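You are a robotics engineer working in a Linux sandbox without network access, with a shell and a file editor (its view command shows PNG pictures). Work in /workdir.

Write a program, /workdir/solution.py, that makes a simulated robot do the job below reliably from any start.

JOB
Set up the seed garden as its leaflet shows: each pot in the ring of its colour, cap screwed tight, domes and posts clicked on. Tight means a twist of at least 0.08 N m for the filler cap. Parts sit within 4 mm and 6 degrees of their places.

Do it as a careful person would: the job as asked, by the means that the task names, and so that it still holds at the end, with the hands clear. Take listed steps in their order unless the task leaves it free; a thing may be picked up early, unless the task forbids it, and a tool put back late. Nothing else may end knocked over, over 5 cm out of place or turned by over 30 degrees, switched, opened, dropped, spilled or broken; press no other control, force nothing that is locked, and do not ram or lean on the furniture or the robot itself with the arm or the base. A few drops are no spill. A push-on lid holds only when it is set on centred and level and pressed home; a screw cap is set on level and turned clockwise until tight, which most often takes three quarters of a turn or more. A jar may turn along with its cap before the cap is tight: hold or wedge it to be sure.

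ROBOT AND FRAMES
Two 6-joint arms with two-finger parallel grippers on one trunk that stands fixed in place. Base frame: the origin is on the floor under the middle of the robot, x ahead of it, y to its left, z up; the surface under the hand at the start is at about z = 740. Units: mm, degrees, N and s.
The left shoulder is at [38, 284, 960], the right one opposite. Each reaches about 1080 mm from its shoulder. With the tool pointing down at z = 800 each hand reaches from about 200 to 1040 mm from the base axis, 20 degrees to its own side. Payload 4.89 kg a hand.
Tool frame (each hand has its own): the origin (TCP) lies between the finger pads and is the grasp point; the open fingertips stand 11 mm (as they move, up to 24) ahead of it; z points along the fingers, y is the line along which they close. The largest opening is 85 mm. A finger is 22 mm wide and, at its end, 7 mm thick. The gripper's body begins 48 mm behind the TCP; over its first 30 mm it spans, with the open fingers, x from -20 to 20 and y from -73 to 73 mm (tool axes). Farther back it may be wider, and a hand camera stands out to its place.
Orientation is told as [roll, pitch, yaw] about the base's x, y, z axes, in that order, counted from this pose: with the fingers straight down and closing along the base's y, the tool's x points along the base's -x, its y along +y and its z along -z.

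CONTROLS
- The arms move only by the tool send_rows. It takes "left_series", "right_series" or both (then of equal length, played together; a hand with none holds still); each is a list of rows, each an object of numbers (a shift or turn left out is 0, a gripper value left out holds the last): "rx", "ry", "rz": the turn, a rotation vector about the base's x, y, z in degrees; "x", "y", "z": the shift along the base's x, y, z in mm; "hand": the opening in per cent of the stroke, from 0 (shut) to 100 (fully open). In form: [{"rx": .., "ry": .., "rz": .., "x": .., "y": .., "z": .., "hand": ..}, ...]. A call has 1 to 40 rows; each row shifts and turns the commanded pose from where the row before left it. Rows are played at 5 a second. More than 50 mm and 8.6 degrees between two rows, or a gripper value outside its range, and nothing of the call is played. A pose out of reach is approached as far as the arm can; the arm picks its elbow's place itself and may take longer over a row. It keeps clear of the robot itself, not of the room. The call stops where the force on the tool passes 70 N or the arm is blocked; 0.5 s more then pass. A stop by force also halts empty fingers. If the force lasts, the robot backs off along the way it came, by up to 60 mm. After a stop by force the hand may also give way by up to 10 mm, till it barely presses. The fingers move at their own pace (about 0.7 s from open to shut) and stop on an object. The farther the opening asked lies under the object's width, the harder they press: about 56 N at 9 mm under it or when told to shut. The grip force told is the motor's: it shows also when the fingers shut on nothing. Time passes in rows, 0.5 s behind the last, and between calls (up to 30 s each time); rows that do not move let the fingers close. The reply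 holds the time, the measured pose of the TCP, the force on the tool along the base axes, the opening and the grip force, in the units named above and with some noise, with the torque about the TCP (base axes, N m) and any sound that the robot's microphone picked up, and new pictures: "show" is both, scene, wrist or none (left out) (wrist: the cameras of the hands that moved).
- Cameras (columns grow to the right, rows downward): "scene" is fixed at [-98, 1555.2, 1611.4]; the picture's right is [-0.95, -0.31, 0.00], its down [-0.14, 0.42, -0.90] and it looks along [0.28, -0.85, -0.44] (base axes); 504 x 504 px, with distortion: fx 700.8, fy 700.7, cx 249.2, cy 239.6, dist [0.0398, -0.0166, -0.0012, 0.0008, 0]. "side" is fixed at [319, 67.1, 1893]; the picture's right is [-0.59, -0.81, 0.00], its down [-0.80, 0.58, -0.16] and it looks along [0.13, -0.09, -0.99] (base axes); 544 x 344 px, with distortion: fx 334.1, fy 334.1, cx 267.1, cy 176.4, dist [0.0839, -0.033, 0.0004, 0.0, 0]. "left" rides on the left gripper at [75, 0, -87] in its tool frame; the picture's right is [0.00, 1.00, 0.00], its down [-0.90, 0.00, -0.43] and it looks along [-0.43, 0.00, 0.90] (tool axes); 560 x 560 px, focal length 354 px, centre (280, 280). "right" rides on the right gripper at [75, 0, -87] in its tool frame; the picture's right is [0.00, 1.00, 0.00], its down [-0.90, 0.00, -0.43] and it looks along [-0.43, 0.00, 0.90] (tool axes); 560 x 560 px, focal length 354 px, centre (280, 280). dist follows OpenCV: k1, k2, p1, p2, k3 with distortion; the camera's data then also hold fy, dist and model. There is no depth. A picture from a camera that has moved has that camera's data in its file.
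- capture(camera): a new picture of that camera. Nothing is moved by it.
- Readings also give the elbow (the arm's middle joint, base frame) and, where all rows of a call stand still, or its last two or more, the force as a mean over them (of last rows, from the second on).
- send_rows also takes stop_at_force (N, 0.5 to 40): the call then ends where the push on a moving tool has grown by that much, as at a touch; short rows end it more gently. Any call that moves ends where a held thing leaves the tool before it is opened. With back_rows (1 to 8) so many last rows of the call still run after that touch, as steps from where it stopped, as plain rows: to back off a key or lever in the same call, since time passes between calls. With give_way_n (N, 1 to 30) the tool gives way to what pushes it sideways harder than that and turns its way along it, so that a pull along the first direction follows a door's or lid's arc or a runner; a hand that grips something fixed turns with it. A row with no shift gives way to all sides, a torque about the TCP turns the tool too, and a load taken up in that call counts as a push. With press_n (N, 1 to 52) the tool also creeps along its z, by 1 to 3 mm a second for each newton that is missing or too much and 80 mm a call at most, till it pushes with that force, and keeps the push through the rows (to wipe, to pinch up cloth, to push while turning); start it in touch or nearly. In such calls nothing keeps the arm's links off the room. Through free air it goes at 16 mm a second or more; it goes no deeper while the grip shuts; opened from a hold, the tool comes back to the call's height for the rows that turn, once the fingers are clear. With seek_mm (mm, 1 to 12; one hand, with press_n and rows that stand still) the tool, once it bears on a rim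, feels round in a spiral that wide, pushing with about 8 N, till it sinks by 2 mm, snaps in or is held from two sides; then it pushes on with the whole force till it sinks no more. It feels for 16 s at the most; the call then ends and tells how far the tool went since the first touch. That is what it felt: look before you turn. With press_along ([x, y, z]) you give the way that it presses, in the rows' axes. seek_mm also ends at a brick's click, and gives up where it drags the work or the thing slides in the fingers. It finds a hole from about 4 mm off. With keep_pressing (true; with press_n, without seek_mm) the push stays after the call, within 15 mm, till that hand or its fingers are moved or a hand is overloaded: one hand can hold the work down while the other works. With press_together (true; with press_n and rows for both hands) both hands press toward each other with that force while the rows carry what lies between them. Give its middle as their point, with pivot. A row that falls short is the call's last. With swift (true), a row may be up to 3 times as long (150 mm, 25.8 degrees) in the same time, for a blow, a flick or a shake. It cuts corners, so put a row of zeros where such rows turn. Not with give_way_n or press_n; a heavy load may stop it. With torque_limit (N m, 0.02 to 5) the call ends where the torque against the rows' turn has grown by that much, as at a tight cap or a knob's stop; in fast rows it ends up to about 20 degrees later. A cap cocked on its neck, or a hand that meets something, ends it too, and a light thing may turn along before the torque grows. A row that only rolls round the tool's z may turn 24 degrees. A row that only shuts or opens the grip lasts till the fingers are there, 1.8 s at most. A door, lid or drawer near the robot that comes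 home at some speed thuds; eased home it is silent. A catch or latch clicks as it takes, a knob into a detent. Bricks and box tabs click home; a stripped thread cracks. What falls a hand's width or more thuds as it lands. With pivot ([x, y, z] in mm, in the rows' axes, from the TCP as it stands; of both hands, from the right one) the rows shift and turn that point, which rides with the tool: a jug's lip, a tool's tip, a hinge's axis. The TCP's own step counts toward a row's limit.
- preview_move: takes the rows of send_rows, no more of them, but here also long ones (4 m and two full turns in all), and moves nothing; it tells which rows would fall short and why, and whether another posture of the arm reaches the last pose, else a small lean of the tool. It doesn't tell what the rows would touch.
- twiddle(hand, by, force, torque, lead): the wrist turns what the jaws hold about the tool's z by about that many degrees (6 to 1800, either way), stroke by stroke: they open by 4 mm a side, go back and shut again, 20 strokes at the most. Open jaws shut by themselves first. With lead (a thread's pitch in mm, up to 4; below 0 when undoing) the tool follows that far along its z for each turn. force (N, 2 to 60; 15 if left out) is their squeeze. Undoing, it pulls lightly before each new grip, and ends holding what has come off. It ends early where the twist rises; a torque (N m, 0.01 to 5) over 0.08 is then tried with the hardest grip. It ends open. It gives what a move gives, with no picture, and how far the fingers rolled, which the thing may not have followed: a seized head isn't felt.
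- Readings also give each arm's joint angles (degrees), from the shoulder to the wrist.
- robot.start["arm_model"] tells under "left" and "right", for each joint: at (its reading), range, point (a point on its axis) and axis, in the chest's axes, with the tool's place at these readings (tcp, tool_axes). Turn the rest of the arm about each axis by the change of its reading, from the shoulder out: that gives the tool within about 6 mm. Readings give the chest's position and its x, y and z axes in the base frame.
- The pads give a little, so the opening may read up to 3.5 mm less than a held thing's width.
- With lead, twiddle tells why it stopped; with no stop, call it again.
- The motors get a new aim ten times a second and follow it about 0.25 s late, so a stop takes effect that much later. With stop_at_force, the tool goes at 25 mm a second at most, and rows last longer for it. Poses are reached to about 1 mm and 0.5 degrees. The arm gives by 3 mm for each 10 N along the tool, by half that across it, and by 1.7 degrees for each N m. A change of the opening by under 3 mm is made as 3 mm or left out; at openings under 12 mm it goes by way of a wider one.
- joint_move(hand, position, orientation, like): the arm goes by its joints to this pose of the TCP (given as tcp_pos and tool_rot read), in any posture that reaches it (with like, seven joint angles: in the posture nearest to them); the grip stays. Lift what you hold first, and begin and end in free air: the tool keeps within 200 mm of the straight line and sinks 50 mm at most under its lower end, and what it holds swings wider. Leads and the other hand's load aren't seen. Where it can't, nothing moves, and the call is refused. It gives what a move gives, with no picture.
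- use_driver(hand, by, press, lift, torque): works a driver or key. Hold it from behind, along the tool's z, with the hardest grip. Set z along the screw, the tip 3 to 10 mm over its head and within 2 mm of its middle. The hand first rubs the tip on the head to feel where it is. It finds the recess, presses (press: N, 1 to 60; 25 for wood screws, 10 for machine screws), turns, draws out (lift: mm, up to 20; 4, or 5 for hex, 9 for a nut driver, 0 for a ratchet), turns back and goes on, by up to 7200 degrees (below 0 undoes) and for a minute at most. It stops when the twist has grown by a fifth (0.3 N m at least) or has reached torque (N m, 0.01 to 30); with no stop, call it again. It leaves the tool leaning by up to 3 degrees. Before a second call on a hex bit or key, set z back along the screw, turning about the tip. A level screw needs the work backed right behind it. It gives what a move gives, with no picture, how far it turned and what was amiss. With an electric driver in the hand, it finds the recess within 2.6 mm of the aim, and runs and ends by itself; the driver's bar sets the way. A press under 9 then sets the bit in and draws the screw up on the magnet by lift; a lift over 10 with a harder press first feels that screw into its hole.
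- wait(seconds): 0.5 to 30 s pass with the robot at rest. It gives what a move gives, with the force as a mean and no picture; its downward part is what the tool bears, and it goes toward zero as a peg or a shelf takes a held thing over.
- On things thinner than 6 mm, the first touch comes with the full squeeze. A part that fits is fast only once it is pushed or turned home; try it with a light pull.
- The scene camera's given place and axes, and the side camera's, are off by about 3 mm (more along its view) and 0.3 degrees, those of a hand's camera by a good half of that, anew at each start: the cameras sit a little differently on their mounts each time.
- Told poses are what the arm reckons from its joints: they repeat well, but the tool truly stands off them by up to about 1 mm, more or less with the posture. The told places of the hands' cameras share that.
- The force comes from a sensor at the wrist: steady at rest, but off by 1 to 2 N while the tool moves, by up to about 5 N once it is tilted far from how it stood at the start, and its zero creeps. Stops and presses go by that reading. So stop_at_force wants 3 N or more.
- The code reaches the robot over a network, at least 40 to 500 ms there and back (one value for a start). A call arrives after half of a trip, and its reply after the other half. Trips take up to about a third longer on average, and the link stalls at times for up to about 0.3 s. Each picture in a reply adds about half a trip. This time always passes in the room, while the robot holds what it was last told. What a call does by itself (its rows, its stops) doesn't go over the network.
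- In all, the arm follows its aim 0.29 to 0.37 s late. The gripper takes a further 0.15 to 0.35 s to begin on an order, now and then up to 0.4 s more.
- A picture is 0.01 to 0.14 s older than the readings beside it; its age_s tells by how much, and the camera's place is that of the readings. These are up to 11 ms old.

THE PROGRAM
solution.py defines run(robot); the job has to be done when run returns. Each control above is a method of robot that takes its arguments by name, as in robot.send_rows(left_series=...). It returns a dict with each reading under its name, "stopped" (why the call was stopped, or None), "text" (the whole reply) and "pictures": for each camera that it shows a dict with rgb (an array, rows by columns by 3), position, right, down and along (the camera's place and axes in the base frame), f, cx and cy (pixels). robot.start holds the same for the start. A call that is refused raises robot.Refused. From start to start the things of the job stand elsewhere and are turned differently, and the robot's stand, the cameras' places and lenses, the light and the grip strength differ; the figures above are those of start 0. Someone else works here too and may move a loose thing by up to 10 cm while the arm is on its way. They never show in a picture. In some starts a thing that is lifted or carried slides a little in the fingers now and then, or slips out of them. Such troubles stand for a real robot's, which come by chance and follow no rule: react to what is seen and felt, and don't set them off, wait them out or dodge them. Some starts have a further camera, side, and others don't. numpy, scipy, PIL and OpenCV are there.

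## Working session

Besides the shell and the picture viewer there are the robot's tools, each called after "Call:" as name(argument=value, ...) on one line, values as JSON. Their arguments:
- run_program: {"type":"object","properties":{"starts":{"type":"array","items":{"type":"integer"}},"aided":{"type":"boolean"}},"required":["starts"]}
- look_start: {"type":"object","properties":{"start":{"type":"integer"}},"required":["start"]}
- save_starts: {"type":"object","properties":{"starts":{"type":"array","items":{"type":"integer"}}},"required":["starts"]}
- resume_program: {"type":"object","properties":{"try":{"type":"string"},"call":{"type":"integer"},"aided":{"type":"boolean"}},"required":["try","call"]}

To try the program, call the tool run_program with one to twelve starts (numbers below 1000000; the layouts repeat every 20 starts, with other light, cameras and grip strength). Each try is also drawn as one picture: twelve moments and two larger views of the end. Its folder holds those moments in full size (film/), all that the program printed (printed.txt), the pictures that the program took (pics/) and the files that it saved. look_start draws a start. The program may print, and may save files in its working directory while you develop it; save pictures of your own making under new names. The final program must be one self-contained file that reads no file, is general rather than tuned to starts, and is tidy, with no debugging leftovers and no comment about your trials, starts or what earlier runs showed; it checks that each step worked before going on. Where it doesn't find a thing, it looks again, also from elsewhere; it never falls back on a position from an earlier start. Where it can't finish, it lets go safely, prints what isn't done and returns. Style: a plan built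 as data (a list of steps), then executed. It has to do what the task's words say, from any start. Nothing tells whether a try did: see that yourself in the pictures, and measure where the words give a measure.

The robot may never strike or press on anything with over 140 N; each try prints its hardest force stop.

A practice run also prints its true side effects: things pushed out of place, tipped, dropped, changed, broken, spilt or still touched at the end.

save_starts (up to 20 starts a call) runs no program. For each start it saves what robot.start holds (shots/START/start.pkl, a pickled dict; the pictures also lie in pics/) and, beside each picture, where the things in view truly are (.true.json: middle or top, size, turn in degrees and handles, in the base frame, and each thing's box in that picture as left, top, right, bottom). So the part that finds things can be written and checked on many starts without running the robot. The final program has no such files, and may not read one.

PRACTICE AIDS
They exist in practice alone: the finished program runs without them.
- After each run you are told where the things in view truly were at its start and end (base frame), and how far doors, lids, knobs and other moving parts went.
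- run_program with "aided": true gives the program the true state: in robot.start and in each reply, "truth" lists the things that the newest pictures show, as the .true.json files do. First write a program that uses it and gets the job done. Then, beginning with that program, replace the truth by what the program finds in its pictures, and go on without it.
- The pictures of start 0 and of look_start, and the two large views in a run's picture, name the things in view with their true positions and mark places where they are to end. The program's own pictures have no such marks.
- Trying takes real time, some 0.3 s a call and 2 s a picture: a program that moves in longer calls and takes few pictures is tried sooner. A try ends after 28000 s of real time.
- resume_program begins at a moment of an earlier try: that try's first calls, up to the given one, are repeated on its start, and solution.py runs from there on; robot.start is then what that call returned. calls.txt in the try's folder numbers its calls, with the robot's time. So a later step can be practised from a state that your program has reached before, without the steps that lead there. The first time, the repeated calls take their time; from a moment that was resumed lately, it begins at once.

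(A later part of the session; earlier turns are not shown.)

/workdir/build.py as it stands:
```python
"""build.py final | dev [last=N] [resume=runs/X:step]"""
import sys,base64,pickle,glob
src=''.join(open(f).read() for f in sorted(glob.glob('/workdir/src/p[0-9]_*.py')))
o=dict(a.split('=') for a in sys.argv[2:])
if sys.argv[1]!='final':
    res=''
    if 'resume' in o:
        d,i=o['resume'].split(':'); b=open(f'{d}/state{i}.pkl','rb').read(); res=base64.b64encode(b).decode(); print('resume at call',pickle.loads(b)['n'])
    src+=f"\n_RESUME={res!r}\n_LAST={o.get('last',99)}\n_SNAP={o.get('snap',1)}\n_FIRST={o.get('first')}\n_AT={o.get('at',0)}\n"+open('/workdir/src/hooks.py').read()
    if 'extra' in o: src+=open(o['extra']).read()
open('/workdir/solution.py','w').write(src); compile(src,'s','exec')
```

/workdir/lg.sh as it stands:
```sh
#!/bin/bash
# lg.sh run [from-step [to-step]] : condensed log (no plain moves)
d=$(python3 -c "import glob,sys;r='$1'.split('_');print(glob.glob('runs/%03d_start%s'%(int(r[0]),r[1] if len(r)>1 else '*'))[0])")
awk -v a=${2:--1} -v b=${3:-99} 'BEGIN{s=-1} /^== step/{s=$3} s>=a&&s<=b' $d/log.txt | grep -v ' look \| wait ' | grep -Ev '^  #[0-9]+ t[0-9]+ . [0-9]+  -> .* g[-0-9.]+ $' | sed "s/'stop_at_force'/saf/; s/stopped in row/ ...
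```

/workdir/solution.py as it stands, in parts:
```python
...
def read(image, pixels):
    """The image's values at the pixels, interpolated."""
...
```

```bash
cd /workdir && W=200 ./lg.sh 50_612 12 12 | grep -v "follow\|saf: 6\|preview" | head -60
```

```text
== step 12 dome 1 -> orange pot  (call 487, real 1311s)
  #489 t874 r 17 [61.2] -> [618.2 -301.8 895.8] [0.2 -0.2 -60.0] F[0.1 -0.3 0.0] T[-0.030 0.000 -0.030] w61.6 g0.0 
  #495 t886 r 3 [36.7] -> [617.3 -303.1 774.8] [-0.3 0.0 -60.1] F[-0.3 -0.6 0.3] T[0.080 -0.020 -0.010] w40.5 g19.8 
  #498 t889 r 20  -> [636.2 -264.9 906.3] [-0.4 -0.1 -51.6] F[-0.2 -0.4 -0.4] T[0.070 -0.010 0.000] w36.3 g0.0 heard: thud | row 9: the held thing left the tool; the commanded pose is now the measured
  MISHAP the dome 1 slipped out of the fingers
== step 12 dome 1 -> orange pot  (call 498, real 1336s)
  #500 t894 r 13 [85.3] -> [650.2 -300.2 1065.4] [-0.2 4.8 -0.1] F[-0.4 -0.1 -0.1] T[0.020 -0.020 -0.010] w85.1 g0.0 
  #503 t898 r 14 [85.3] -> [617.7 -371.3 1058.3] [-0.2 -14.8 90.1] F[-0.1 0.7 0.2] T[-0.110 -0.020 0.020] w85.1 g0.0 
  #506 t906 r 26 [85.3] -> [620.5 -231.8 1058.4] [-0.1 -15.1 -89.9] F[0.2 -1.3 -0.3] T[0.190 0.080 -0.060] w85.1 g0.0 
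     locate dome [501, 504, 507] 11s 1.06 [630 -270 773] l72 az-91; 0.92 [630 -266 774] l106 az90; 0.79 [630 -268 776] l0 az0
  #509 t921 r 14 [85.3] -> [672.1 -269.2 956.6] [-0.1 5.1 -0.1] F[-0.1 -0.2 -0.1] T[0.060 -0.020 -0.010] w85.1 g0.1 
  #512 t925 r 14 [85.3] -> [630.2 -291.7 953.8] [-0.3 -14.9 89.9] F[0.2 0.8 -0.0] T[-0.140 0.080 0.030] w85.1 g0.0 
  #515 t932 r 26 [85.3] -> [632.1 -249.2 953.7] [0.3 -15.0 -90.4] F[-0.0 -1.2 -0.3] T[0.160 0.040 -0.040] w85.1 g0.0 
     locate dome [510, 513, 516] 7s 0.98 [630 -271 775] l71 az-91; 0.89 [630 -266 773] l109 az89; 0.61 [630 -266 767] l174 az-143
     hold lean 12 [(Grip(width=41.2, point=(0, 0, 26.5), roll=0), 12, 6)] hand tilt 59 yaw -88 room 3
  #518 t944 r 12 [51.2] -> [630.7 -279.3 904.1] [7.9 59.1 -82.9] F[-0.1 3.2 1.0] T[-0.340 -0.080 0.090] w51.3 g0.1 
  #524 t956 r 3 [36.7] -> [630.0 -280.2 783.7] [8.0 59.1 -82.9] F[0.4 2.8 1.4] T[-0.440 -0.030 0.140] w40.0 g18.9 
     load dome 1 [532] 0.78 [520.7 328.3 777.2] h30.0 l0.1 d[0.5 0.5 0.0] in hand [-1.3 -0.0 29.2] [-0.1 12.0 0.0]
  #533 t976 r 20 {saf: 3} -> [514.5 325.2 782.4] [-0.2 -11.9 30.0] F[-0.8 0.2 0.6] T[-0.030 -0.080 0.010] w40.0 g19.6 row 14: TOUCH
  #534 t978 r 3 [51.2] -> [514.5 325.2 782.4] [-0.2 -11.9 30.0] F[-0.8 0.2 0.2] T[0.000 -0.070 0.020] w51.3 g0.1 
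  MISHAP the dome 1 had to be brought into the open first
== step 12 dome 1 -> orange pot  (call 535, real 1450s)
  #541 t985 r 11 [85.3] -> [522.0 288.5 1064.4] [7.9 -1.2 0.5] F[-0.8 -0.1 0.0] T[-0.010 -0.070 -0.010] w85.1 g0.1 
  #544 t990 r 14 [85.3] -> [520.7 258.9 1058.8] [0.1 -15.1 90.0] F[-0.5 1.0 0.2] T[-0.170 -0.030 0.000] w85.1 g0.2 
  #555 t999 r 26 [85.3] -> [460.4 319.3 1060.8] [12.4 1.2 -91.4] F[-0.3 -0.6 -0.5] T[0.100 -0.010 -0.020] w85.1 g0.0 
     locate dome [542, 545, 556] 10s 1.23 [521 328 768] l180 az-145; 0.98 [521 328 775] l0 az0; 0.76 [520 329 767] l142 az-18
  #560 t1014 r 14 [85.3] -> [554.3 316.3 948.1] [4.0 2.1 0.0] F[-0.1 -0.1 0.3] T[0.000 0.010 0.000] w85.1 g0.0 
  #563 t1019 r 14 [85.3] -> [520.0 307.3 949.3] [-0.3 -15.2 90.2] F[0.5 0.5 -0.2] T[-0.040 0.070 0.050] w85.1 g0.1 
  #570 t1028 r 29 [85.3] -> [502.7 321.6 935.1] [6.2 -7.2 -91.2] F[0.1 -0.3 -0.1] T[0.050 0.070 -0.020] w85.1 g0.1 
     locate dome [561, 564, 571] 5s 1.22 [520 328 767] l179 az-59; 0.96 [520 328 772] l0 az0; 0.62 [519 328 769] l119 az-172
     hold lean 130 [(Grip(width=41.2, point=(0, 0, 26.5), roll=0), 130, 0)] hand tilt 50 yaw 5 room 14
  #574 t1042 l 9 [51.2] -> [511.1 327.7 949.2] [-0.6 -50.4 5.1] F[-1.4 -0.9 2.2] T[0.000 0.010 -0.030] w51.7 g0.0 
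  #580 t1056 l 3 [36.7] -> [511.1 328.1 785.8] [-0.6 -50.4 4.6] F[-1.0 -0.9 1.2] T[0.040 0.030 0.030] w40.0 g19.4 
     load dome 1 [586] 0.60 [521.0 311.2 797.8] h71.0 l90.9 d[-0.1 0.2 -0.5] in hand [-3.4 0.0 8.7] [-0.1 -129.9 -0.1]
  #587 t1075 l 20 {saf: 3} -> [520.8 308.3 781.0] [-0.3 39.0 -90.2] F[0.1 -0.7 -0.5] T[0.140 -0.060 -0.040] w40.0 g18.8 row 15: TOUCH
  #588 t1077 l 3 [51.2] -> [520.8 308.4 781.0] [-0.3 39.0 -90.2] F[0.1 -0.4 -0.7] T[0.090 -0.040 -0.020] w51.3 g0.0 
  MISHAP the dome 1 had to be brought into the open first
== step 12 dome 1 -> orange pot  (call 589, real 1572s)
  #591 t1084 l 19 [85.3] -> [555.3 309.6 1065.9] [0.4 5.1 0.3] F[-0.9 -0.4 -0.1] T[0.050 -0.090 0.000] w85.1 g0.1 
  #594 t1089 l 14 [85.3] -> [522.4 244.9 1060.1] [-0.1 -15.0 90.3] F[-0.4 0.2 -0.4] T[0.020 -0.030 -0.010] w85.1 g0.1 
  #597 t1096 l 26 [85.3] -> [519.1 377.1 1059.1] [0.0 -15.2 -90.0] F[-1.3 -0.2 0.6] T[0.020 -0.140 0.060] w85.1 g0.0 
     locate dome [592, 595, 598] 10s 0.83 [526 325 772] l105 az-3; 0.81 [526 327 771] l91 az91; 0.64 [523 323 771] l90 az-96
  #600 t1110 l 14 [85.3] -> [571.5 324.1 951.7] [0.1 5.4 -0.2] F[-0.6 -0.1 0.2] T[0.020 -0.080 0.020] w85.1 g0.0 
  #603 t1114 l 14 [85.3] -> [526.7 308.6 950.6] [-0.2 -15.3 90.1] F[0.1 -0.1 -0.2] T[0.000 -0.040 -0.020] w85.1 g0.0 
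  #606 t1121 l 26 [85.3] -> [524.2 342.1 950.6] [-0.2 -15.5 -89.5] F[-1.2 -0.2 0.3] T[0.070 -0.200 0.080] w85.1 g0.1 
     locate dome [601, 604, 607] 5s 0.68 [525 327 771] l85 az88; 0.64 [525 323 770] l91 az-92; 0.58 [525 323 775] l35 az-96
     hold lean 24 [(Grip(width=41.2, point=(0, 0, 26.5), roll=0), 24, 0)] hand tilt 62 yaw 82 room 14
  #609 t1135 l 27 [51.2] -> [524.2 337.5 949.5] [-18.4 59.8 71.5] F[-2.8 -1.4 0.8] T[0.170 -0.170 0.410] w51.3 g0.2 
  #615 t1149 l 3 [36.7] -> [524.5 336.7 777.0] [-19.2 59.5 70.8] F[-2.6 -1.3 1.6] T[0.260 -0.160 0.400] w40.5 g22.3 
     load dome 1 [621] 0.71 [519.4 329.8 778.9] h-60.1 l0.7 d[0.8 0.2 -1.8] in hand [6.1 0.1 23.5] [0.1 23.2 -0.0]
  #622 t1169 l 21 {saf: 3} -> [517.1 332.4 777.7] [0.3 -23.5 -60.3] F[-1.1 -0.4 1.1] T[0.060 -0.130 0.100] w40.5 g22.6 row 15: TOUCH
  #623 t1171 l 3 [51.2] -> [517.0 332.4 777.7] [0.3 -23.5 -60.3] F[-1.3 -0.5 0.9] T[0.050 -0.110 0.090] w51.7 g0.1 
  MISHAP the dome 1 had to be brought into the open first
== step 12 dome 1 -> orange pot  (call 624, real 1684s)
  #626 t1178 l 16 [85.3] -> [554.7 327.3 1066.4] [0.1 4.9 0.1] F[-1.2 -0.2 0.0] T[-0.020 -0.110 0.000] w85.1 g0.0 
  #629 t1182 l 14 [85.3] -> [521.4 262.1 1060.2] [0.1 -15.0 90.0] F[-0.1 -0.0 -0.2] T[0.020 -0.010 0.010] w85.1 g0.0 
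  #632 t1189 l 26 [85.3] -> [519.1 394.4 1060.7] [0.3 -15.5 -90.0] F[-1.6 -0.4 0.6] T[0.030 -0.200 0.080] w85.1 g0.0 
     locate dome [627, 630, 633] 9s 0.91 [519 328 765] l0 az0; 0.84 [519 329 758] l176 az93; 0.65 [518 325 766] l77 az-109
  #635 t1203 l 14 [85.3] -> [563.0 327.2 953.5] [-0.1 4.8 0.0] F[-0.6 -0.4 0.1] T[0.030 -0.110 0.020] w85.1 g0.1 
  #638 t1208 l 14 [85.3] -> [521.0 308.6 952.7] [0.1 -14.9 89.9] F[0.2 -0.1 -0.1] T[0.040 -0.010 -0.020] w85.1 g0.1 
```

```bash
cd /workdir && python3 build.py final && wc -l solution.py && grep -n "hooks\|open(\|pickle\|imwrite\|truth" solution.py | head; python3 -c "import ast;ast.parse(open('solution.py').read());print('ok')"; cp solution.py final_051.py; rm -rf src_051; cp -r src src_051; ls runs | tail -8
```

```text
1633 solution.py
ok
046_start615
047_start615
048_start615
049_start615
050_start612
050_start613
050_start615
050_start623
```

Call:
run_program(starts=[700,701,702,703,704,705,706,707,708,709,712,716])

```text
start 700: the program ran to its end; ended at 933 s after 581 calls; force stops 0; side effects: none; picture: runs/051_start700/film.png
truly, at the start (base frame, mm): garden tank middle [525.0, 91.0, 787.0], turned -90.0 degrees; level float middle [581.0, 319.0, 790.0], turned -90.0 degrees; grow deck middle [466.0, 436.0, 765.0], turned 0.0 degrees; green net pot middle [501.0, -144.0, 780.0], turned -90.0 degrees; seed sponge middle [349.0, -213.0, 783.0], turned -90.0 degrees; purple net pot middle [349.0, -143.0, 780.0], turned -90.0 degrees; seed sponge middle [425.0, -213.0, 783.0], turned -90.0 degrees; yellow net pot middle [577.0, -144.0, 780.0], turned -90.0 degrees; seed sponge middle [501.0, -214.0, 783.0], turned -90.0 degrees; orange net pot middle [425.0, -143.0,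 780.0], turned -90.0 degrees; seed sponge middle [577.0, -214.0, 783.0], turned -90.0 degrees; lamp bar middle [375.0, 92.0, 757.0], turned -90.0 degrees; filler cap middle [361.0, 320.0, 758.0], turned -90.0 degrees; sprouting dome middle [349.0, -283.0, 765.0], turned -90.0 degrees; sprouting dome middle [425.0, -283.0, 765.0], turned -90.0 degrees; sprouting dome middle [501.0, -284.0, 765.0], turned -90.0 degrees
truly, at the end (base frame, mm): garden tank middle [525.0, 91.0, 787.0], turned -90.0 degrees; level float middle [560.0, 157.0, 812.0], turned -136.0 degrees; grow deck middle [525.0, 91.0, 833.0], turned -90.0 degrees; green net pot middle [506.0, 189.0, 817.0], turned -74.0 degrees; seed sponge middle [506.0, 58.0, 823.0], turned -88.0 degrees; purple net pot middle [506.0, 124.0, 817.0], turned -158.0 degrees; seed sponge middle [506.0, -7.0, 823.0], turned -91.0 degrees; yellow net pot middle [507.0, 59.0, 817.0], turned 74.0 degrees; seed sponge middle [507.0, 124.0, 823.0], turned -91.0 degrees; orange net pot middle [507.0, -8.0, 817.0], turned -76.0 degrees; seed sponge middle [506.0, 190.0, 823.0], turned -88.0 degrees; lamp bar middle [505.0, 91.0, 927.0], turned -90.0 degrees; filler cap middle [559.0, 25.0, 837.0], turned 146.0 degrees; sprouting dome middle [507.0, -8.0, 857.0], turned -90.0 degrees; sprouting dome middle [506.0, 124.0, 857.0], turned -90.0 degrees; sprouting dome middle [506.0, 189.0, 857.0], turned -43.0 degrees
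The seed garden is set up.

start 701: the program ran to its end; ended at 979 s after 656 calls; force stops 0; side effects: none; picture: runs/051_start701/film.png
truly, at the start (base frame, mm): garden tank middle [485.0, 52.0, 787.0], turned -92.0 degrees; level float middle [546.0, 279.0, 790.0], turned -92.0 degrees; grow deck middle [435.0, 399.0, 765.0], turned -2.0 degrees; green net pot middle [456.0, -182.0, 780.0], turned -92.0 degrees; seed sponge middle [302.0, -247.0, 783.0], turned -92.0 degrees; purple net pot middle [304.0, -177.0, 780.0], turned -92.0 degrees; seed sponge middle [378.0, -250.0, 783.0], turned -92.0 degrees; yellow net pot middle [532.0, -184.0, 780.0], turned -92.0 degrees; seed sponge middle [454.0, -252.0, 783.0], turned -92.0 degrees; orange net pot middle [380.0, -180.0, 780.0], turned -92.0 degrees; seed sponge middle [530.0, -254.0, 783.0], turned -92.0 degrees; lamp bar middle [335.0, 57.0, 757.0], turned -92.0 degrees; filler cap middle [326.0, 285.0, 758.0], turned -92.0 degrees; sprouting dome middle [300.0, -317.0, 765.0], turned -92.0 degrees; sprouting dome middle [376.0, -319.0, 765.0], turned -92.0 degrees; sprouting dome middle [452.0, -322.0, 765.0], turned -92.0 degrees
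truly, at the end (base frame, mm): garden tank middle [485.0, 52.0, 787.0], turned -92.0 degrees; level float middle [522.0, 117.0, 812.0], turned -138.0 degrees; grow deck middle [487.0, 51.0, 833.0], turned -92.0 degrees; green net pot middle [470.0, 150.0, 817.0], turned -138.0 degrees; seed sponge middle [469.0, 150.0, 823.0], turned -94.0 degrees; purple net pot middle [469.0, 85.0, 817.0], turned -139.0 degrees; seed sponge middle [465.0, -47.0, 823.0], turned -94.0 degrees; yellow net pot middle [466.0, 19.0, 817.0], turned -138.0 degrees; seed sponge middle [466.0, 20.0, 823.0], turned -95.0 degrees; orange net pot middle [465.0, -48.0, 817.0], turned -93.0 degrees; seed sponge middle [468.0, 85.0, 823.0], turned -98.0 degrees; lamp bar middle [465.0, 52.0, 927.0], turned -92.0 degrees; filler cap middle [519.0, -16.0, 837.0], turned 143.0 degrees; sprouting dome middle [466.0, 19.0, 857.0], turned -93.0 degrees; sprouting dome middle [469.0, 85.0, 857.0], turned -78.0 degrees; sprouting dome middle [470.0, 150.0, 857.0], turned -78.0 degrees
The seed garden is set up.

start 702: the program ran to its end; ended at 1034 s after 665 calls; force stops 0; side effects: none; picture: runs/051_start702/film.png
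truly, at the start (base frame, mm): garden tank middle [486.0, 29.0, 787.0], turned -91.0 degrees; level float middle [543.0, 256.0, 790.0], turned -91.0 degrees; grow deck middle [429.0, 374.0, 765.0], turned -1.0 degrees; green net pot middle [462.0, -206.0, 780.0], turned -91.0 degrees; seed sponge middle [310.0, -275.0, 783.0], turned -91.0 degrees; purple net pot middle [310.0, -205.0, 780.0], turned -91.0 degrees; seed sponge middle [386.0, -275.0, 783.0], turned -91.0 degrees; yellow net pot middle [538.0, -207.0, 780.0], turned -91.0 degrees; seed sponge middle [462.0, -276.0, 783.0], turned -91.0 degrees; orange net pot middle [386.0, -205.0, 780.0], turned -91.0 degrees; seed sponge middle [538.0, -277.0, 783.0], turned -91.0 degrees; lamp bar middle [336.0, 30.0, 757.0], turned -91.0 degrees; filler cap middle [323.0, 258.0, 758.0], turned -91.0 degrees; sprouting dome middle [309.0, -345.0, 765.0], turned -91.0 degrees; sprouting dome middle [385.0, -345.0, 765.0], turned -91.0 degrees; sprouting dome middle [461.0, -346.0, 765.0], turned -91.0 degrees
truly, at the end (base frame, mm): garden tank middle [487.0, 28.0, 787.0], turned -90.0 degrees; level float middle [520.0, 94.0, 812.0], turned -46.0 degrees; grow deck middle [487.0, 27.0, 833.0], turned -90.0 degrees; green net pot middle [467.0, 125.0, 817.0], turned -138.0 degrees; seed sponge middle [467.0, 60.0, 823.0], turned -90.0 degrees; purple net pot middle [468.0, 59.0, 817.0], turned -150.0 degrees; seed sponge middle [467.0, -72.0, 823.0], turned -90.0 degrees; yellow net pot middle [468.0, -6.0, 817.0], turned 45.0 degrees; seed sponge middle [467.0, 125.0, 823.0], turned -88.0 degrees; orange net pot middle [468.0, -72.0, 817.0], turned -90.0 degrees; seed sponge middle [467.0, -5.0, 823.0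], turned -96.0 degrees; lamp bar middle [467.0, 28.0, 927.0], turned -90.0 degrees; filler cap middle [522.0, -39.0, 837.0], turned 144.0 degrees; sprouting dome middle [467.0, 125.0, 857.0], turned -15.0 degrees; sprouting dome middle [468.0, 59.0, 857.0], turned -90.0 degrees; sprouting dome middle [468.0, -72.0, 857.0], turned -164.0 degrees
Taking it up again: the lamp bar slipped out of the fingers
The seed garden is set up.

start 703: the program ran to its end; ended at 1017 s after 584 calls; force stops 0; side effects: none; picture: runs/051_start703/film.png
truly, at the start (base frame, mm): garden tank middle [520.0, 144.0, 787.0], turned -87.0 degrees; level float middle [564.0, 374.0, 790.0], turned -87.0 degrees; grow deck middle [444.0, 486.0, 765.0], turned 3.0 degrees; green net pot middle [508.0, -92.0, 780.0], turned -87.0 degrees; seed sponge middle [359.0, -168.0, 783.0], turned -87.0 degrees; purple net pot middle [356.0, -99.0, 780.0], turned -87.0 degrees; seed sponge middle [435.0, -165.0, 783.0], turned -87.0 degrees; yellow net pot middle [584.0, -88.0, 780.0], turned -87.0 degrees; seed sponge middle [511.0, -162.0, 783.0], turned -87.0 degrees; orange net pot middle [432.0, -95.0, 780.0], turned -87.0 degrees; seed sponge middle [587.0, -158.0, 783.0], turned -87.0 degrees; lamp bar middle [370.0, 137.0, 757.0], turned -87.0 degrees; filler cap middle [345.0, 364.0, 758.0], turned -87.0 degrees; sprouting dome middle [363.0, -238.0, 765.0], turned -87.0 degrees; sprouting dome middle [438.0, -235.0, 765.0], turned -87.0 degrees; sprouting dome middle [514.0, -232.0, 765.0], turned -87.0 degrees
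truly, at the end (base frame, mm): garden tank middle [520.0, 144.0, 787.0], turned -87.0 degrees; level float middle [552.0, 212.0, 812.0], turned -40.0 degrees; grow deck middle [521.0, 143.0, 833.0], turned -87.0 degrees; green net pot middle [497.0, 242.0, 817.0], turned -35.0 degrees; seed sponge middle [496.0, 242.0, 823.0], turned -83.0 degrees; purple net pot middle [500.0, 175.0, 817.0], turned -130.0 degrees; seed sponge middle [506.0, 44.0, 823.0], turned -83.0 degrees; yellow net pot middle [503.0, 110.0, 817.0], turned -130.0 degrees; seed sponge middle [499.0, 176.0, 823.0], turned -78.0 degrees; orange net pot middle [506.0, 43.0, 817.0], turned -85.0 degrees; seed sponge middle [503.0, 109.0, 823.0], turned -83.0 degrees; lamp bar middle [501.0, 143.0, 927.0], turned -87.0 degrees; filler cap middle [558.0, 78.0, 837.0], turned 62.0 degrees; sprouting dome middle [506.0, 43.0, 857.0], turned -40.0 degrees; sprouting dome middle [497.0, 242.0, 857.0], turned -70.0 degrees; sprouting dome middle [503.0, 110.0, 857.0], turned -99.0 degrees
The seed garden is set up.

start 704: the program ran to its end; ended at 969 s after 584 calls; force stops 0; side effects: none; picture: runs/051_start704/film.png
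truly, at the start (base frame, mm): garden tank middle [514.0, 44.0, 787.0], turned -89.0 degrees; level float middle [566.0, 273.0, 790.0], turned -89.0 degrees; grow deck middle [450.0, 388.0, 765.0], turned 1.0 degrees; green net pot middle [495.0, -191.0, 780.0], turned -89.0 degrees; seed sponge middle [344.0, -263.0, 783.0], turned -89.0 degrees; purple net pot middle [343.0, -193.0, 780.0], turned -89.0 degrees; seed sponge middle [420.0, -262.0, 783.0], turned -89.0 degrees; yellow net pot middle [571.0, -190.0, 780.0], turned -89.0 degrees; seed sponge middle [496.0, -261.0, 783.0], turned -89.0 degrees; orange net pot middle [419.0, -192.0, 780.0], turned -89.0 degrees; seed sponge middle [572.0, -260.0, 783.0], turned -89.0 degrees; lamp bar middle [364.0, 42.0, 757.0], turned -89.0 degrees; filler cap middle [346.0, 270.0, 758.0], turned -89.0 degrees; sprouting dome middle [345.0, -333.0, 765.0], turned -89.0 degrees; sprouting dome middle [421.0, -332.0, 765.0], turned -89.0 degrees; sprouting dome middle [497.0, -331.0, 765.0], turned -89.0 degrees
truly, at the end (base frame, mm): garden tank middle [515.0, 43.0, 787.0], turned -89.0 degrees; level float middle [549.0, 109.0, 812.0], turned -133.0 degrees; grow deck middle [516.0, 42.0, 833.0], turned -89.0 degrees; green net pot middle [496.0, 141.0, 817.0], turned -58.0 degrees; seed sponge middle [495.0, 142.0, 823.0], turned -88.0 degrees; purple net pot middle [497.0, 76.0, 817.0], turned -104.0 degrees; seed sponge middle [498.0, -56.0, 823.0], turned -88.0 degrees; yellow net pot middle [498.0, 8.0, 817.0], turned -134.0 degrees; seed sponge middle [497.0, 9.0, 823.0], turned -89.0 degrees; orange net pot middle [498.0, -56.0, 817.0], turned -88.0 degrees; seed sponge middle [498.0, 76.0, 823.0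], turned -87.0 degrees; lamp bar middle [494.0, 43.0, 927.0], turned -89.0 degrees; filler cap middle [551.0, -24.0, 837.0], turned 56.0 degrees; sprouting dome middle [498.0, -56.0, 857.0], turned -149.0 degrees; sprouting dome middle [496.0, 141.0, 857.0], turned -89.0 degrees; sprouting dome middle [497.0, 76.0, 857.0], turned -29.0 degrees
The seed garden is set up.

start 705: the program ran to its end; ended at 1048 s after 583 calls; force stops 0; side effects: none; picture: runs/051_start705/film.png
truly, at the start (base frame, mm): garden tank middle [499.0, 82.0, 787.0], turned -92.0 degrees; level float middle [561.0, 308.0, 790.0], turned -92.0 degrees; grow deck middle [449.0, 428.0, 765.0], turned -2.0 degrees; green net pot middle [471.0, -153.0, 780.0], turned -92.0 degrees; seed sponge middle [317.0, -218.0, 783.0], turned -92.0 degrees; purple net pot middle [319.0, -148.0, 780.0], turned -92.0 degrees; seed sponge middle [393.0, -220.0, 783.0], turned -92.0 degrees; yellow net pot middle [547.0, -155.0, 780.0], turned -92.0 degrees; seed sponge middle [469.0, -223.0, 783.0], turned -92.0 degrees; orange net pot middle [395.0, -150.0, 780.0], turned -92.0 degrees; seed sponge middle [545.0, -225.0, 783.0], turned -92.0 degrees; lamp bar middle [349.0, 86.0, 757.0], turned -92.0 degrees; filler cap middle [341.0, 314.0, 758.0], turned -92.0 degrees; sprouting dome middle [315.0, -288.0, 765.0], turned -92.0 degrees; sprouting dome middle [391.0, -290.0, 765.0], turned -92.0 degrees; sprouting dome middle [467.0, -293.0, 765.0], turned -92.0 degrees
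truly, at the end (base frame, mm): garden tank middle [500.0, 81.0, 787.0], turned -92.0 degrees; level float middle [537.0, 147.0, 812.0], turned -139.0 degrees; grow deck middle [500.0, 80.0, 833.0], turned -92.0 degrees; green net pot middle [483.0, 179.0, 817.0], turned -51.0 degrees; seed sponge middle [482.0, 180.0, 823.0], turned -101.0 degrees; purple net pot middle [483.0, 115.0, 817.0], turned -139.0 degrees; seed sponge middle [477.0, -16.0, 823.0], turned -95.0 degrees; yellow net pot middle [480.0, 49.0, 817.0], turned -138.0 degrees; seed sponge middle [481.0, 50.0, 823.0], turned -93.0 degrees; orange net pot middle [478.0, -17.0, 817.0], turned -94.0 degrees; seed sponge middle [483.0, 115.0, 823.0], turned -95.0 degrees; lamp bar middle [481.0, 82.0, 927.0], turned -92.0 degrees; filler cap middle [532.0, 13.0, 837.0], turned 138.0 degrees; sprouting dome middle [478.0, -17.0, 857.0], turned -109.0 degrees; sprouting dome middle [480.0, 49.0, 857.0], turned 11.0 degrees; sprouting dome middle [483.0, 179.0, 857.0], turned -109.0 degrees
The seed garden is set up.

start 706: the program ran to its end; ended at 1145 s after 595 calls; force stops 0; side effects: none; picture: runs/051_start706/film.png
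truly, at the start (base frame, mm): garden tank middle [481.0, 58.0, 787.0], turned -88.0 degrees; level float middle [526.0, 288.0, 790.0], turned -88.0 degrees; grow deck middle [406.0, 400.0, 765.0], turned 2.0 degrees; green net pot middle [468.0, -178.0, 780.0], turned -88.0 degrees; seed sponge middle [319.0, -254.0, 783.0], turned -88.0 degrees; purple net pot middle [317.0, -184.0, 780.0], turned -88.0 degrees; seed sponge middle [395.0, -251.0, 783.0], turned -88.0 degrees; yellow net pot middle [544.0, -175.0, 780.0], turned -88.0 degrees; seed sponge middle [471.0, -248.0, 783.0], turned -88.0 degrees; orange net pot middle [392.0, -181.0, 780.0], turned -88.0 degrees; seed sponge middle [547.0, -245.0, 783.0], turned -88.0 degrees; lamp bar middle [331.0, 52.0, 757.0], turned -88.0 degrees; filler cap middle [306.0, 279.0, 758.0], turned -88.0 degrees; sprouting dome middle [322.0, -324.0, 765.0], turned -88.0 degrees; sprouting dome middle [398.0, -321.0, 765.0], turned -88.0 degrees; sprouting dome middle [474.0, -318.0, 765.0], turned -88.0 degrees
truly, at the end (base frame, mm): garden tank middle [482.0, 58.0, 787.0], turned -88.0 degrees; level float middle [513.0, 125.0, 812.0], turned -41.0 degrees; grow deck middle [483.0, 56.0, 833.0], turned -88.0 degrees; green net pot middle [460.0, 155.0, 817.0], turned -145.0 degrees; seed sponge middle [460.0, 155.0, 823.0], turned -85.0 degrees; purple net pot middle [463.0, 90.0, 817.0], turned -130.0 degrees; seed sponge middle [468.0, -42.0, 823.0], turned -84.0 degrees; yellow net pot middle [465.0, 23.0, 817.0], turned -130.0 degrees; seed sponge middle [462.0, 90.0, 823.0], turned -84.0 degrees; orange net pot middle [468.0, -43.0, 817.0], turned -85.0 degrees; seed sponge middle [465.0, 24.0, 823.0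], turned -83.0 degrees; lamp bar middle [462.0, 57.0, 927.0], turned -88.0 degrees; filler cap middle [520.0, -8.0, 837.0], turned 62.0 degrees; sprouting dome middle [468.0, -43.0, 857.0], turned -40.0 degrees; sprouting dome middle [463.0, 90.0, 857.0], turned 170.0 degrees; sprouting dome middle [465.0, 23.0, 857.0], turned -85.0 degrees
The seed garden is set up.

start 707: the program ran to its end; ended at 1075 s after 599 calls; force stops 0; side effects: none; picture: runs/051_start707/film.png
truly, at the start (base frame, mm): garden tank middle [507.0, 47.0, 787.0], turned -90.0 degrees; level float middle [562.0, 275.0, 790.0], turned -90.0 degrees; grow deck middle [447.0, 392.0, 765.0], turned 0.0 degrees; green net pot middle [486.0, -188.0, 780.0], turned -90.0 degrees; seed sponge middle [334.0, -258.0, 783.0], turned -90.0 degrees; purple net pot middle [334.0, -188.0, 780.0], turned -90.0 degrees; seed sponge middle [410.0, -258.0, 783.0], turned -90.0 degrees; yellow net pot middle [562.0, -188.0, 780.0], turned -90.0 degrees; seed sponge middle [486.0, -258.0, 783.0], turned -90.0 degrees; orange net pot middle [410.0, -188.0, 780.0], turned -90.0 degrees; seed sponge middle [562.0, -258.0, 783.0], turned -90.0 degrees; lamp bar middle [357.0, 47.0, 757.0], turned -90.0 degrees; filler cap middle [342.0, 275.0, 758.0], turned -90.0 degrees; sprouting dome middle [334.0, -328.0, 765.0], turned -90.0 degrees; sprouting dome middle [410.0, -328.0, 765.0], turned -90.0 degrees; sprouting dome middle [486.0, -328.0, 765.0], turned -90.0 degrees
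truly, at the end (base frame, mm): garden tank middle [508.0, 47.0, 787.0], turned -90.0 degrees; level float middle [543.0, 113.0, 812.0], turned -135.0 degrees; grow deck middle [509.0, 46.0, 833.0], turned -90.0 degrees; green net pot middle [490.0, 145.0, 817.0], turned -135.0 degrees; seed sponge middle [489.0, 145.0, 823.0], turned -90.0 degrees; purple net pot middle [490.0, 80.0, 817.0], turned -135.0 degrees; seed sponge middle [489.0, -52.0, 823.0], turned -90.0 degrees; yellow net pot middle [489.0, 13.0, 817.0], turned 55.0 degrees; seed sponge middle [489.0, 14.0, 823.0], turned -90.0 degrees; orange net pot middle [490.0, -53.0, 817.0], turned -90.0 degrees; seed sponge middle [489.0, 80.0, 823.0], turned -90.0 degrees; lamp bar middle [488.0, 47.0, 927.0], turned -90.0 degrees; filler cap middle [543.0, -20.0, 837.0], turned 136.0 degrees; sprouting dome middle [490.0, -53.0, 857.0], turned -60.0 degrees; sprouting dome middle [490.0, 80.0, 857.0], turned -75.0 degrees; sprouting dome middle [490.0, 145.0, 857.0], turned -77.0 degrees
The seed garden is set up.

start 708: the program ran to its end; ended at 1207 s after 601 calls; force stops 0; side effects: none; picture: runs/051_start708/film.png
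truly, at the start (base frame, mm): garden tank middle [502.0, 54.0, 787.0], turned -93.0 degrees; level float middle [568.0, 279.0, 790.0], turned -93.0 degrees; grow deck middle [458.0, 401.0, 765.0], turned -3.0 degrees; green net pot middle [469.0, -180.0, 780.0], turned -93.0 degrees; seed sponge middle [314.0, -243.0, 783.0], turned -93.0 degrees; purple net pot middle [318.0, -173.0, 780.0], turned -93.0 degrees; seed sponge middle [390.0, -246.0, 783.0], turned -93.0 degrees; yellow net pot middle [545.0, -183.0, 780.0], turned -93.0 degrees; seed sponge middle [466.0, -250.0, 783.0], turned -93.0 degrees; orange net pot middle [393.0, -176.0, 780.0], turned -93.0 degrees; seed sponge middle [542.0, -253.0, 783.0], turned -93.0 degrees; lamp bar middle [352.0, 61.0, 757.0], turned -93.0 degrees; filler cap middle [348.0, 289.0, 758.0], turned -93.0 degrees; sprouting dome middle [311.0, -313.0, 765.0], turned -93.0 degrees; sprouting dome middle [387.0, -316.0, 765.0], turned -93.0 degrees; sprouting dome middle [463.0, -320.0, 765.0], turned -93.0 degrees
truly, at the end (base frame, mm): garden tank middle [498.0, 54.0, 787.0], turned -87.0 degrees; level float middle [530.0, 121.0, 812.0], turned -146.0 degrees; grow deck middle [499.0, 52.0, 833.0], turned -87.0 degrees; green net pot middle [475.0, 150.0, 817.0], turned -150.0 degrees; seed sponge middle [475.0, 150.0, 823.0], turned -91.0 degrees; purple net pot middle [479.0, 86.0, 817.0], turned -135.0 degrees; seed sponge middle [478.0, 86.0, 823.0], turned -91.0 degrees; yellow net pot middle [482.0, 20.0, 817.0], turned -135.0 degrees; seed sponge middle [485.0, -46.0, 823.0], turned -91.0 degrees; orange net pot middle [485.0, -46.0, 817.0], turned -90.0 degrees; seed sponge middle [482.0, 20.0, 823.0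], turned -91.0 degrees; lamp bar middle [478.0, 54.0, 927.0], turned -87.0 degrees; filler cap middle [536.0, -12.0, 837.0], turned 147.0 degrees; sprouting dome middle [482.0, 20.0, 857.0], turned -150.0 degrees; sprouting dome middle [485.0, -46.0, 857.0], turned -105.0 degrees; sprouting dome middle [475.0, 150.0, 857.0], turned -150.0 degrees
The seed garden is set up.

start 709: the program ran to its end; ended at 1027 s after 590 calls; force stops 0; side effects: none; picture: runs/051_start709/film.png
truly, at the start (base frame, mm): garden tank middle [534.0, 143.0, 787.0], turned -91.0 degrees; level float middle [592.0, 370.0, 790.0], turned -91.0 degrees; grow deck middle [478.0, 489.0, 765.0], turned -1.0 degrees; green net pot middle [509.0, -92.0, 780.0], turned -91.0 degrees; seed sponge middle [357.0, -160.0, 783.0], turned -91.0 degrees; purple net pot middle [357.0, -90.0, 780.0], turned -91.0 degrees; seed sponge middle [433.0, -161.0, 783.0], turned -91.0 degrees; yellow net pot middle [585.0, -93.0, 780.0], turned -91.0 degrees; seed sponge middle [509.0, -162.0, 783.0], turned -91.0 degrees; orange net pot middle [433.0, -91.0, 780.0], turned -91.0 degrees; seed sponge middle [585.0, -163.0, 783.0], turned -91.0 degrees; lamp bar middle [384.0, 145.0, 757.0], turned -91.0 degrees; filler cap middle [372.0, 373.0, 758.0], turned -91.0 degrees; sprouting dome middle [356.0, -230.0, 765.0], turned -91.0 degrees; sprouting dome middle [432.0, -231.0, 765.0], turned -91.0 degrees; sprouting dome middle [508.0, -232.0, 765.0], turned -91.0 degrees
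truly, at the end (base frame, mm): garden tank middle [535.0, 143.0, 787.0], turned -91.0 degrees; level float middle [570.0, 208.0, 812.0], turned -46.0 degrees; grow deck middle [535.0, 143.0, 833.0], turned -91.0 degrees; green net pot middle [518.0, 242.0, 817.0], turned -61.0 degrees; seed sponge middle [517.0, 242.0, 823.0], turned -92.0 degrees; purple net pot middle [517.0, 178.0, 817.0], turned -165.0 degrees; seed sponge middle [513.0, 112.0, 823.0], turned -91.0 degrees; yellow net pot middle [513.0, 111.0, 817.0], turned 14.0 degrees; seed sponge middle [515.0, 45.0, 823.0], turned -92.0 degrees; orange net pot middle [515.0, 46.0, 817.0], turned -91.0 degrees; seed sponge middle [517.0, 178.0, 823.0], turned -92.0 degrees; lamp bar middle [515.0, 143.0, 927.0], turned -91.0 degrees; filler cap middle [568.0, 77.0, 837.0], turned 144.0 degrees; sprouting dome middle [518.0, 242.0, 857.0], turned -106.0 degrees; sprouting dome middle [517.0, 178.0, 857.0], turned -93.0 degrees; sprouting dome middle [515.0, 46.0, 857.0], turned -17.0 degrees
The seed garden is set up.

start 712: the program ran to its end; ended at 901 s after 599 calls; force stops 0; side effects: none; picture: runs/051_start712/film.png
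truly, at the start (base frame, mm): garden tank middle [726.0, 69.0, 787.0], turned -92.0 degrees; level float middle [787.0, 295.0, 790.0], turned -92.0 degrees; grow deck middle [676.0, 416.0, 765.0], turned -2.0 degrees; green net pot middle [697.0, -165.0, 780.0], turned -92.0 degrees; seed sponge middle [543.0, -231.0, 783.0], turned -92.0 degrees; purple net pot middle [545.0, -161.0, 780.0], turned -92.0 degrees; seed sponge middle [619.0, -233.0, 783.0], turned -92.0 degrees; yellow net pot middle [773.0, -167.0, 780.0], turned -92.0 degrees; seed sponge middle [695.0, -235.0, 783.0], turned -92.0 degrees; orange net pot middle [621.0, -163.0, 780.0], turned -92.0 degrees; seed sponge middle [771.0, -237.0, 783.0], turned -92.0 degrees; lamp bar middle [576.0, 73.0, 757.0], turned -92.0 degrees; filler cap middle [567.0, 302.0, 758.0], turned -92.0 degrees; sprouting dome middle [541.0, -301.0, 765.0], turned -92.0 degrees; sprouting dome middle [617.0, -303.0, 765.0], turned -92.0 degrees; sprouting dome middle [693.0, -305.0, 765.0], turned -92.0 degrees
truly, at the end (base frame, mm): garden tank middle [726.0, 69.0, 787.0], turned -92.0 degrees; level float middle [763.0, 134.0, 812.0], turned -48.0 degrees; grow deck middle [727.0, 70.0, 833.0], turned -91.0 degrees; green net pot middle [710.0, 169.0, 817.0], turned -48.0 degrees; seed sponge middle [708.0, 103.0, 823.0], turned -95.0 degrees; purple net pot middle [709.0, 103.0, 817.0], turned -139.0 degrees; seed sponge middle [706.0, -28.0, 823.0], turned -94.0 degrees; yellow net pot middle [706.0, 36.0, 817.0], turned -139.0 degrees; seed sponge middle [705.0, 36.0, 823.0], turned -94.0 degrees; orange net pot middle [706.0, -28.0, 817.0], turned -94.0 degrees; seed sponge middle [711.0, 169.0, 823.0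], turned -94.0 degrees; lamp bar middle [706.0, 70.0, 927.0], turned -92.0 degrees; filler cap middle [760.0, 3.0, 837.0], turned 143.0 degrees; sprouting dome middle [706.0, -28.0, 857.0], turned -93.0 degrees; sprouting dome middle [709.0, 103.0, 857.0], turned -78.0 degrees; sprouting dome middle [710.0, 169.0, 857.0], turned -78.0 degrees
The seed garden is set up.

start 716: the program ran to its end; ended at 971 s after 657 calls; force stops 0; side effects: none; picture: runs/051_start716/film.png
truly, at the start (base frame, mm): garden tank middle [471.0, 50.0, 787.0], turned -91.0 degrees; level float middle [531.0, 276.0, 790.0], turned -91.0 degrees; grow deck middle [419.0, 396.0, 765.0], turned -1.0 degrees; green net pot middle [444.0, -185.0, 780.0], turned -91.0 degrees; seed sponge middle [290.0, -251.0, 783.0], turned -91.0 degrees; purple net pot middle [292.0, -181.0, 780.0], turned -91.0 degrees; seed sponge middle [366.0, -253.0, 783.0], turned -91.0 degrees; yellow net pot middle [519.0, -187.0, 780.0], turned -91.0 degrees; seed sponge middle [442.0, -255.0, 783.0], turned -91.0 degrees; orange net pot middle [368.0, -183.0, 780.0], turned -91.0 degrees; seed sponge middle [518.0, -257.0, 783.0], turned -91.0 degrees; lamp bar middle [321.0, 53.0, 757.0], turned -91.0 degrees; filler cap middle [311.0, 281.0, 758.0], turned -91.0 degrees; sprouting dome middle [288.0, -321.0, 765.0], turned -91.0 degrees; sprouting dome middle [364.0, -323.0, 765.0], turned -91.0 degrees; sprouting dome middle [440.0, -325.0, 765.0], turned -91.0 degrees
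truly, at the end (base frame, mm): garden tank middle [469.0, 49.0, 787.0], turned -90.0 degrees; level float middle [503.0, 116.0, 812.0], turned -133.0 degrees; grow deck middle [471.0, 48.0, 833.0], turned -90.0 degrees; green net pot middle [451.0, 146.0, 817.0], turned -136.0 degrees; seed sponge middle [450.0, 147.0, 823.0], turned -91.0 degrees; purple net pot middle [452.0, 81.0, 817.0], turned -136.0 degrees; seed sponge middle [450.0, 16.0, 823.0], turned -92.0 degrees; yellow net pot middle [451.0, 16.0, 817.0], turned 44.0 degrees; seed sponge middle [451.0, -50.0, 823.0], turned -92.0 degrees; orange net pot middle [452.0, -50.0, 817.0], turned -90.0 degrees; seed sponge middle [453.0, 81.0, 823.0], turned -95.0 degrees; lamp bar middle [450.0, 49.0, 927.0], turned -90.0 degrees; filler cap middle [505.0, -18.0, 837.0], turned 148.0 degrees; sprouting dome middle [452.0, -50.0, 857.0], turned -106.0 degrees; sprouting dome middle [452.0, 81.0, 857.0], turned -76.0 degrees; sprouting dome middle [451.0, 146.0, 857.0], turned -91.0 degrees
The seed garden is set up.
```

```bash
cd /workdir && cmp solution.py final_051.py && echo same; ls runs/051_start700 runs/051_start700/film; ls runs/051_start700/pics | tail -5; for s in 700 701 702 703 704 705 706 707 708 709 712 716; do echo "$s: $(cat runs/051_start$s/printed.txt | tr '\n' '|')"; done
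```

```text
same
runs/051_start700:
calls.txt
film
film.png
pics
printed.txt
solution.py

runs/051_start700/film:
00_0s.png
01_54s.png
02_79s.png
03_122s.png
04_158s.png
05_228s.png
06_284s.png
07_399s.png
08_492s.png
09_684s.png
10_802s.png
11_933s.png
621_left.png
627_left.json
627_left.png
630_left.json
630_left.png
700: The seed garden is set up.|
701: The seed garden is set up.|
702: Taking it up again: the lamp bar slipped out of the fingers|The seed garden is set up.|
703: The seed garden is set up.|
704: The seed garden is set up.|
705: The seed garden is set up.|
706: The seed garden is set up.|
707: The seed garden is set up.|
708: The seed garden is set up.|
709: The seed garden is set up.|
712: The seed garden is set up.|
716: The seed garden is set up.|
```

View /workdir/runs/051_start708/film.png

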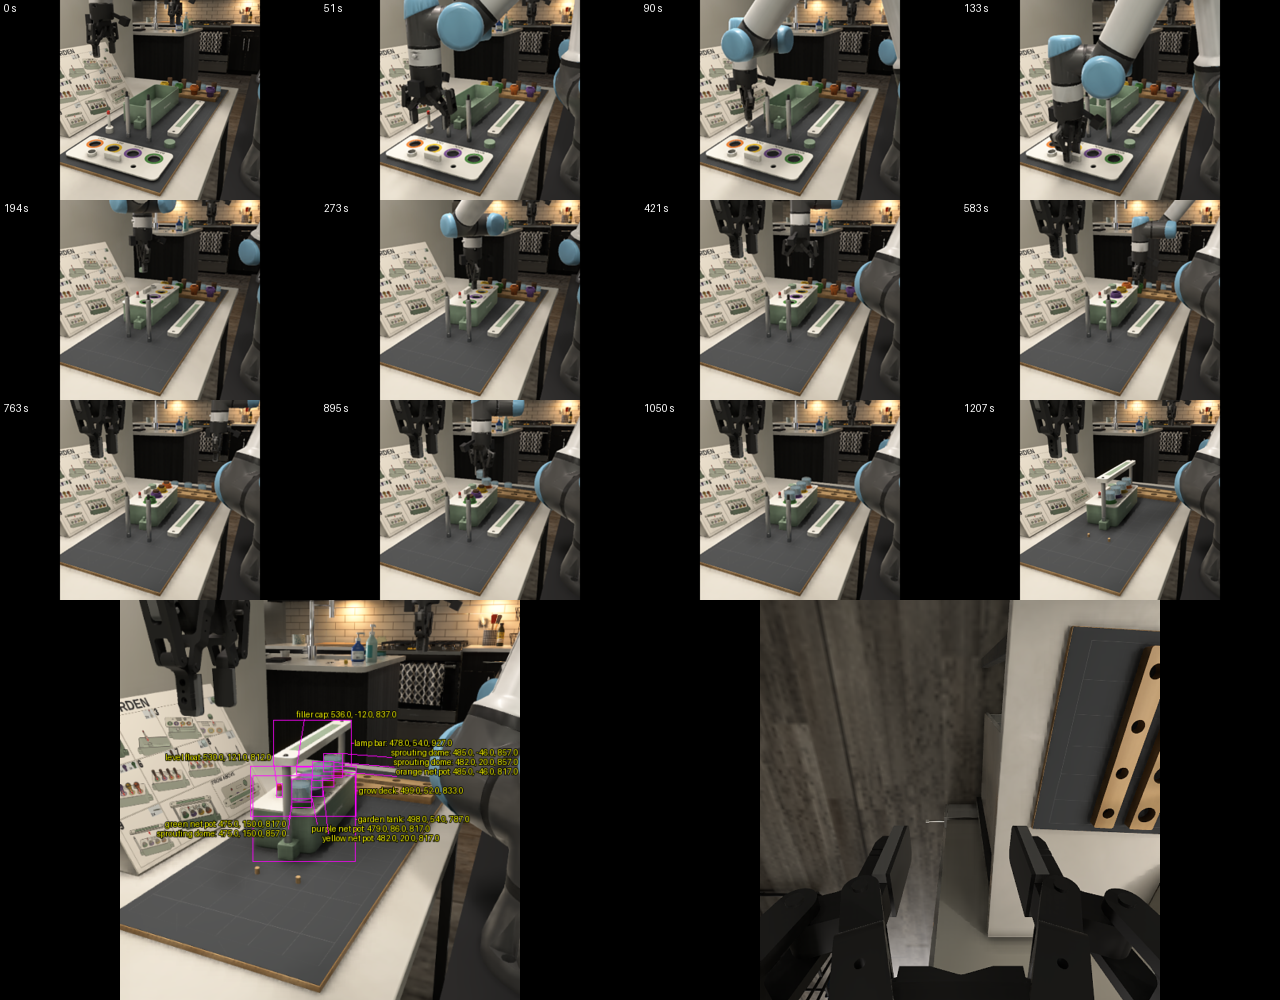

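```bash
cd /workdir && cat > /tmp/ends.py <<'EOF'
import sys, glob, os
from PIL import Image, ImageDraw
run = sys.argv[1]
dirs = sorted(glob.glob(f'runs/{run}_start*'))
tiles = []
for d in dirs:
    f = sorted(glob.glob(d + '/film/11_*'))[0]
    im = Image.open(f).convert('RGB')
    print(d, im.size)
    tiles.append((d, im))
W = 504
sheet = Image.new('RGB', (4 * 420, ((len(tiles) + 3) // 4) * 420))
for i, (d, im) in enumerate(tiles):
    w, h = im.size
    t = im.crop((int(w*0.2), int(h*0.2), int(w*0.8), int(h*0.8))).resize((420, 420), Image.LANCZOS)
    ImageDraw.Draw(t).text((4, 4), d[-8:], fill=(255, 255, 0))
    sheet.paste(t, ((i % 4) * 420, (i // 4) * 420))
sheet.save(f'/tmp/ends_{run}.png')
EOF
python3 /tmp/ends.py 051
```

```text
runs/051_start700 (640, 400)
runs/051_start701 (640, 400)
runs/051_start702 (640, 400)
runs/051_start703 (640, 400)
runs/051_start704 (640, 400)
runs/051_start705 (640, 400)
runs/051_start706 (640, 400)
runs/051_start707 (640, 400)
runs/051_start708 (640, 400)
runs/051_start709 (640, 400)
runs/051_start712 (640, 400)
runs/051_start716 (640, 400)
```

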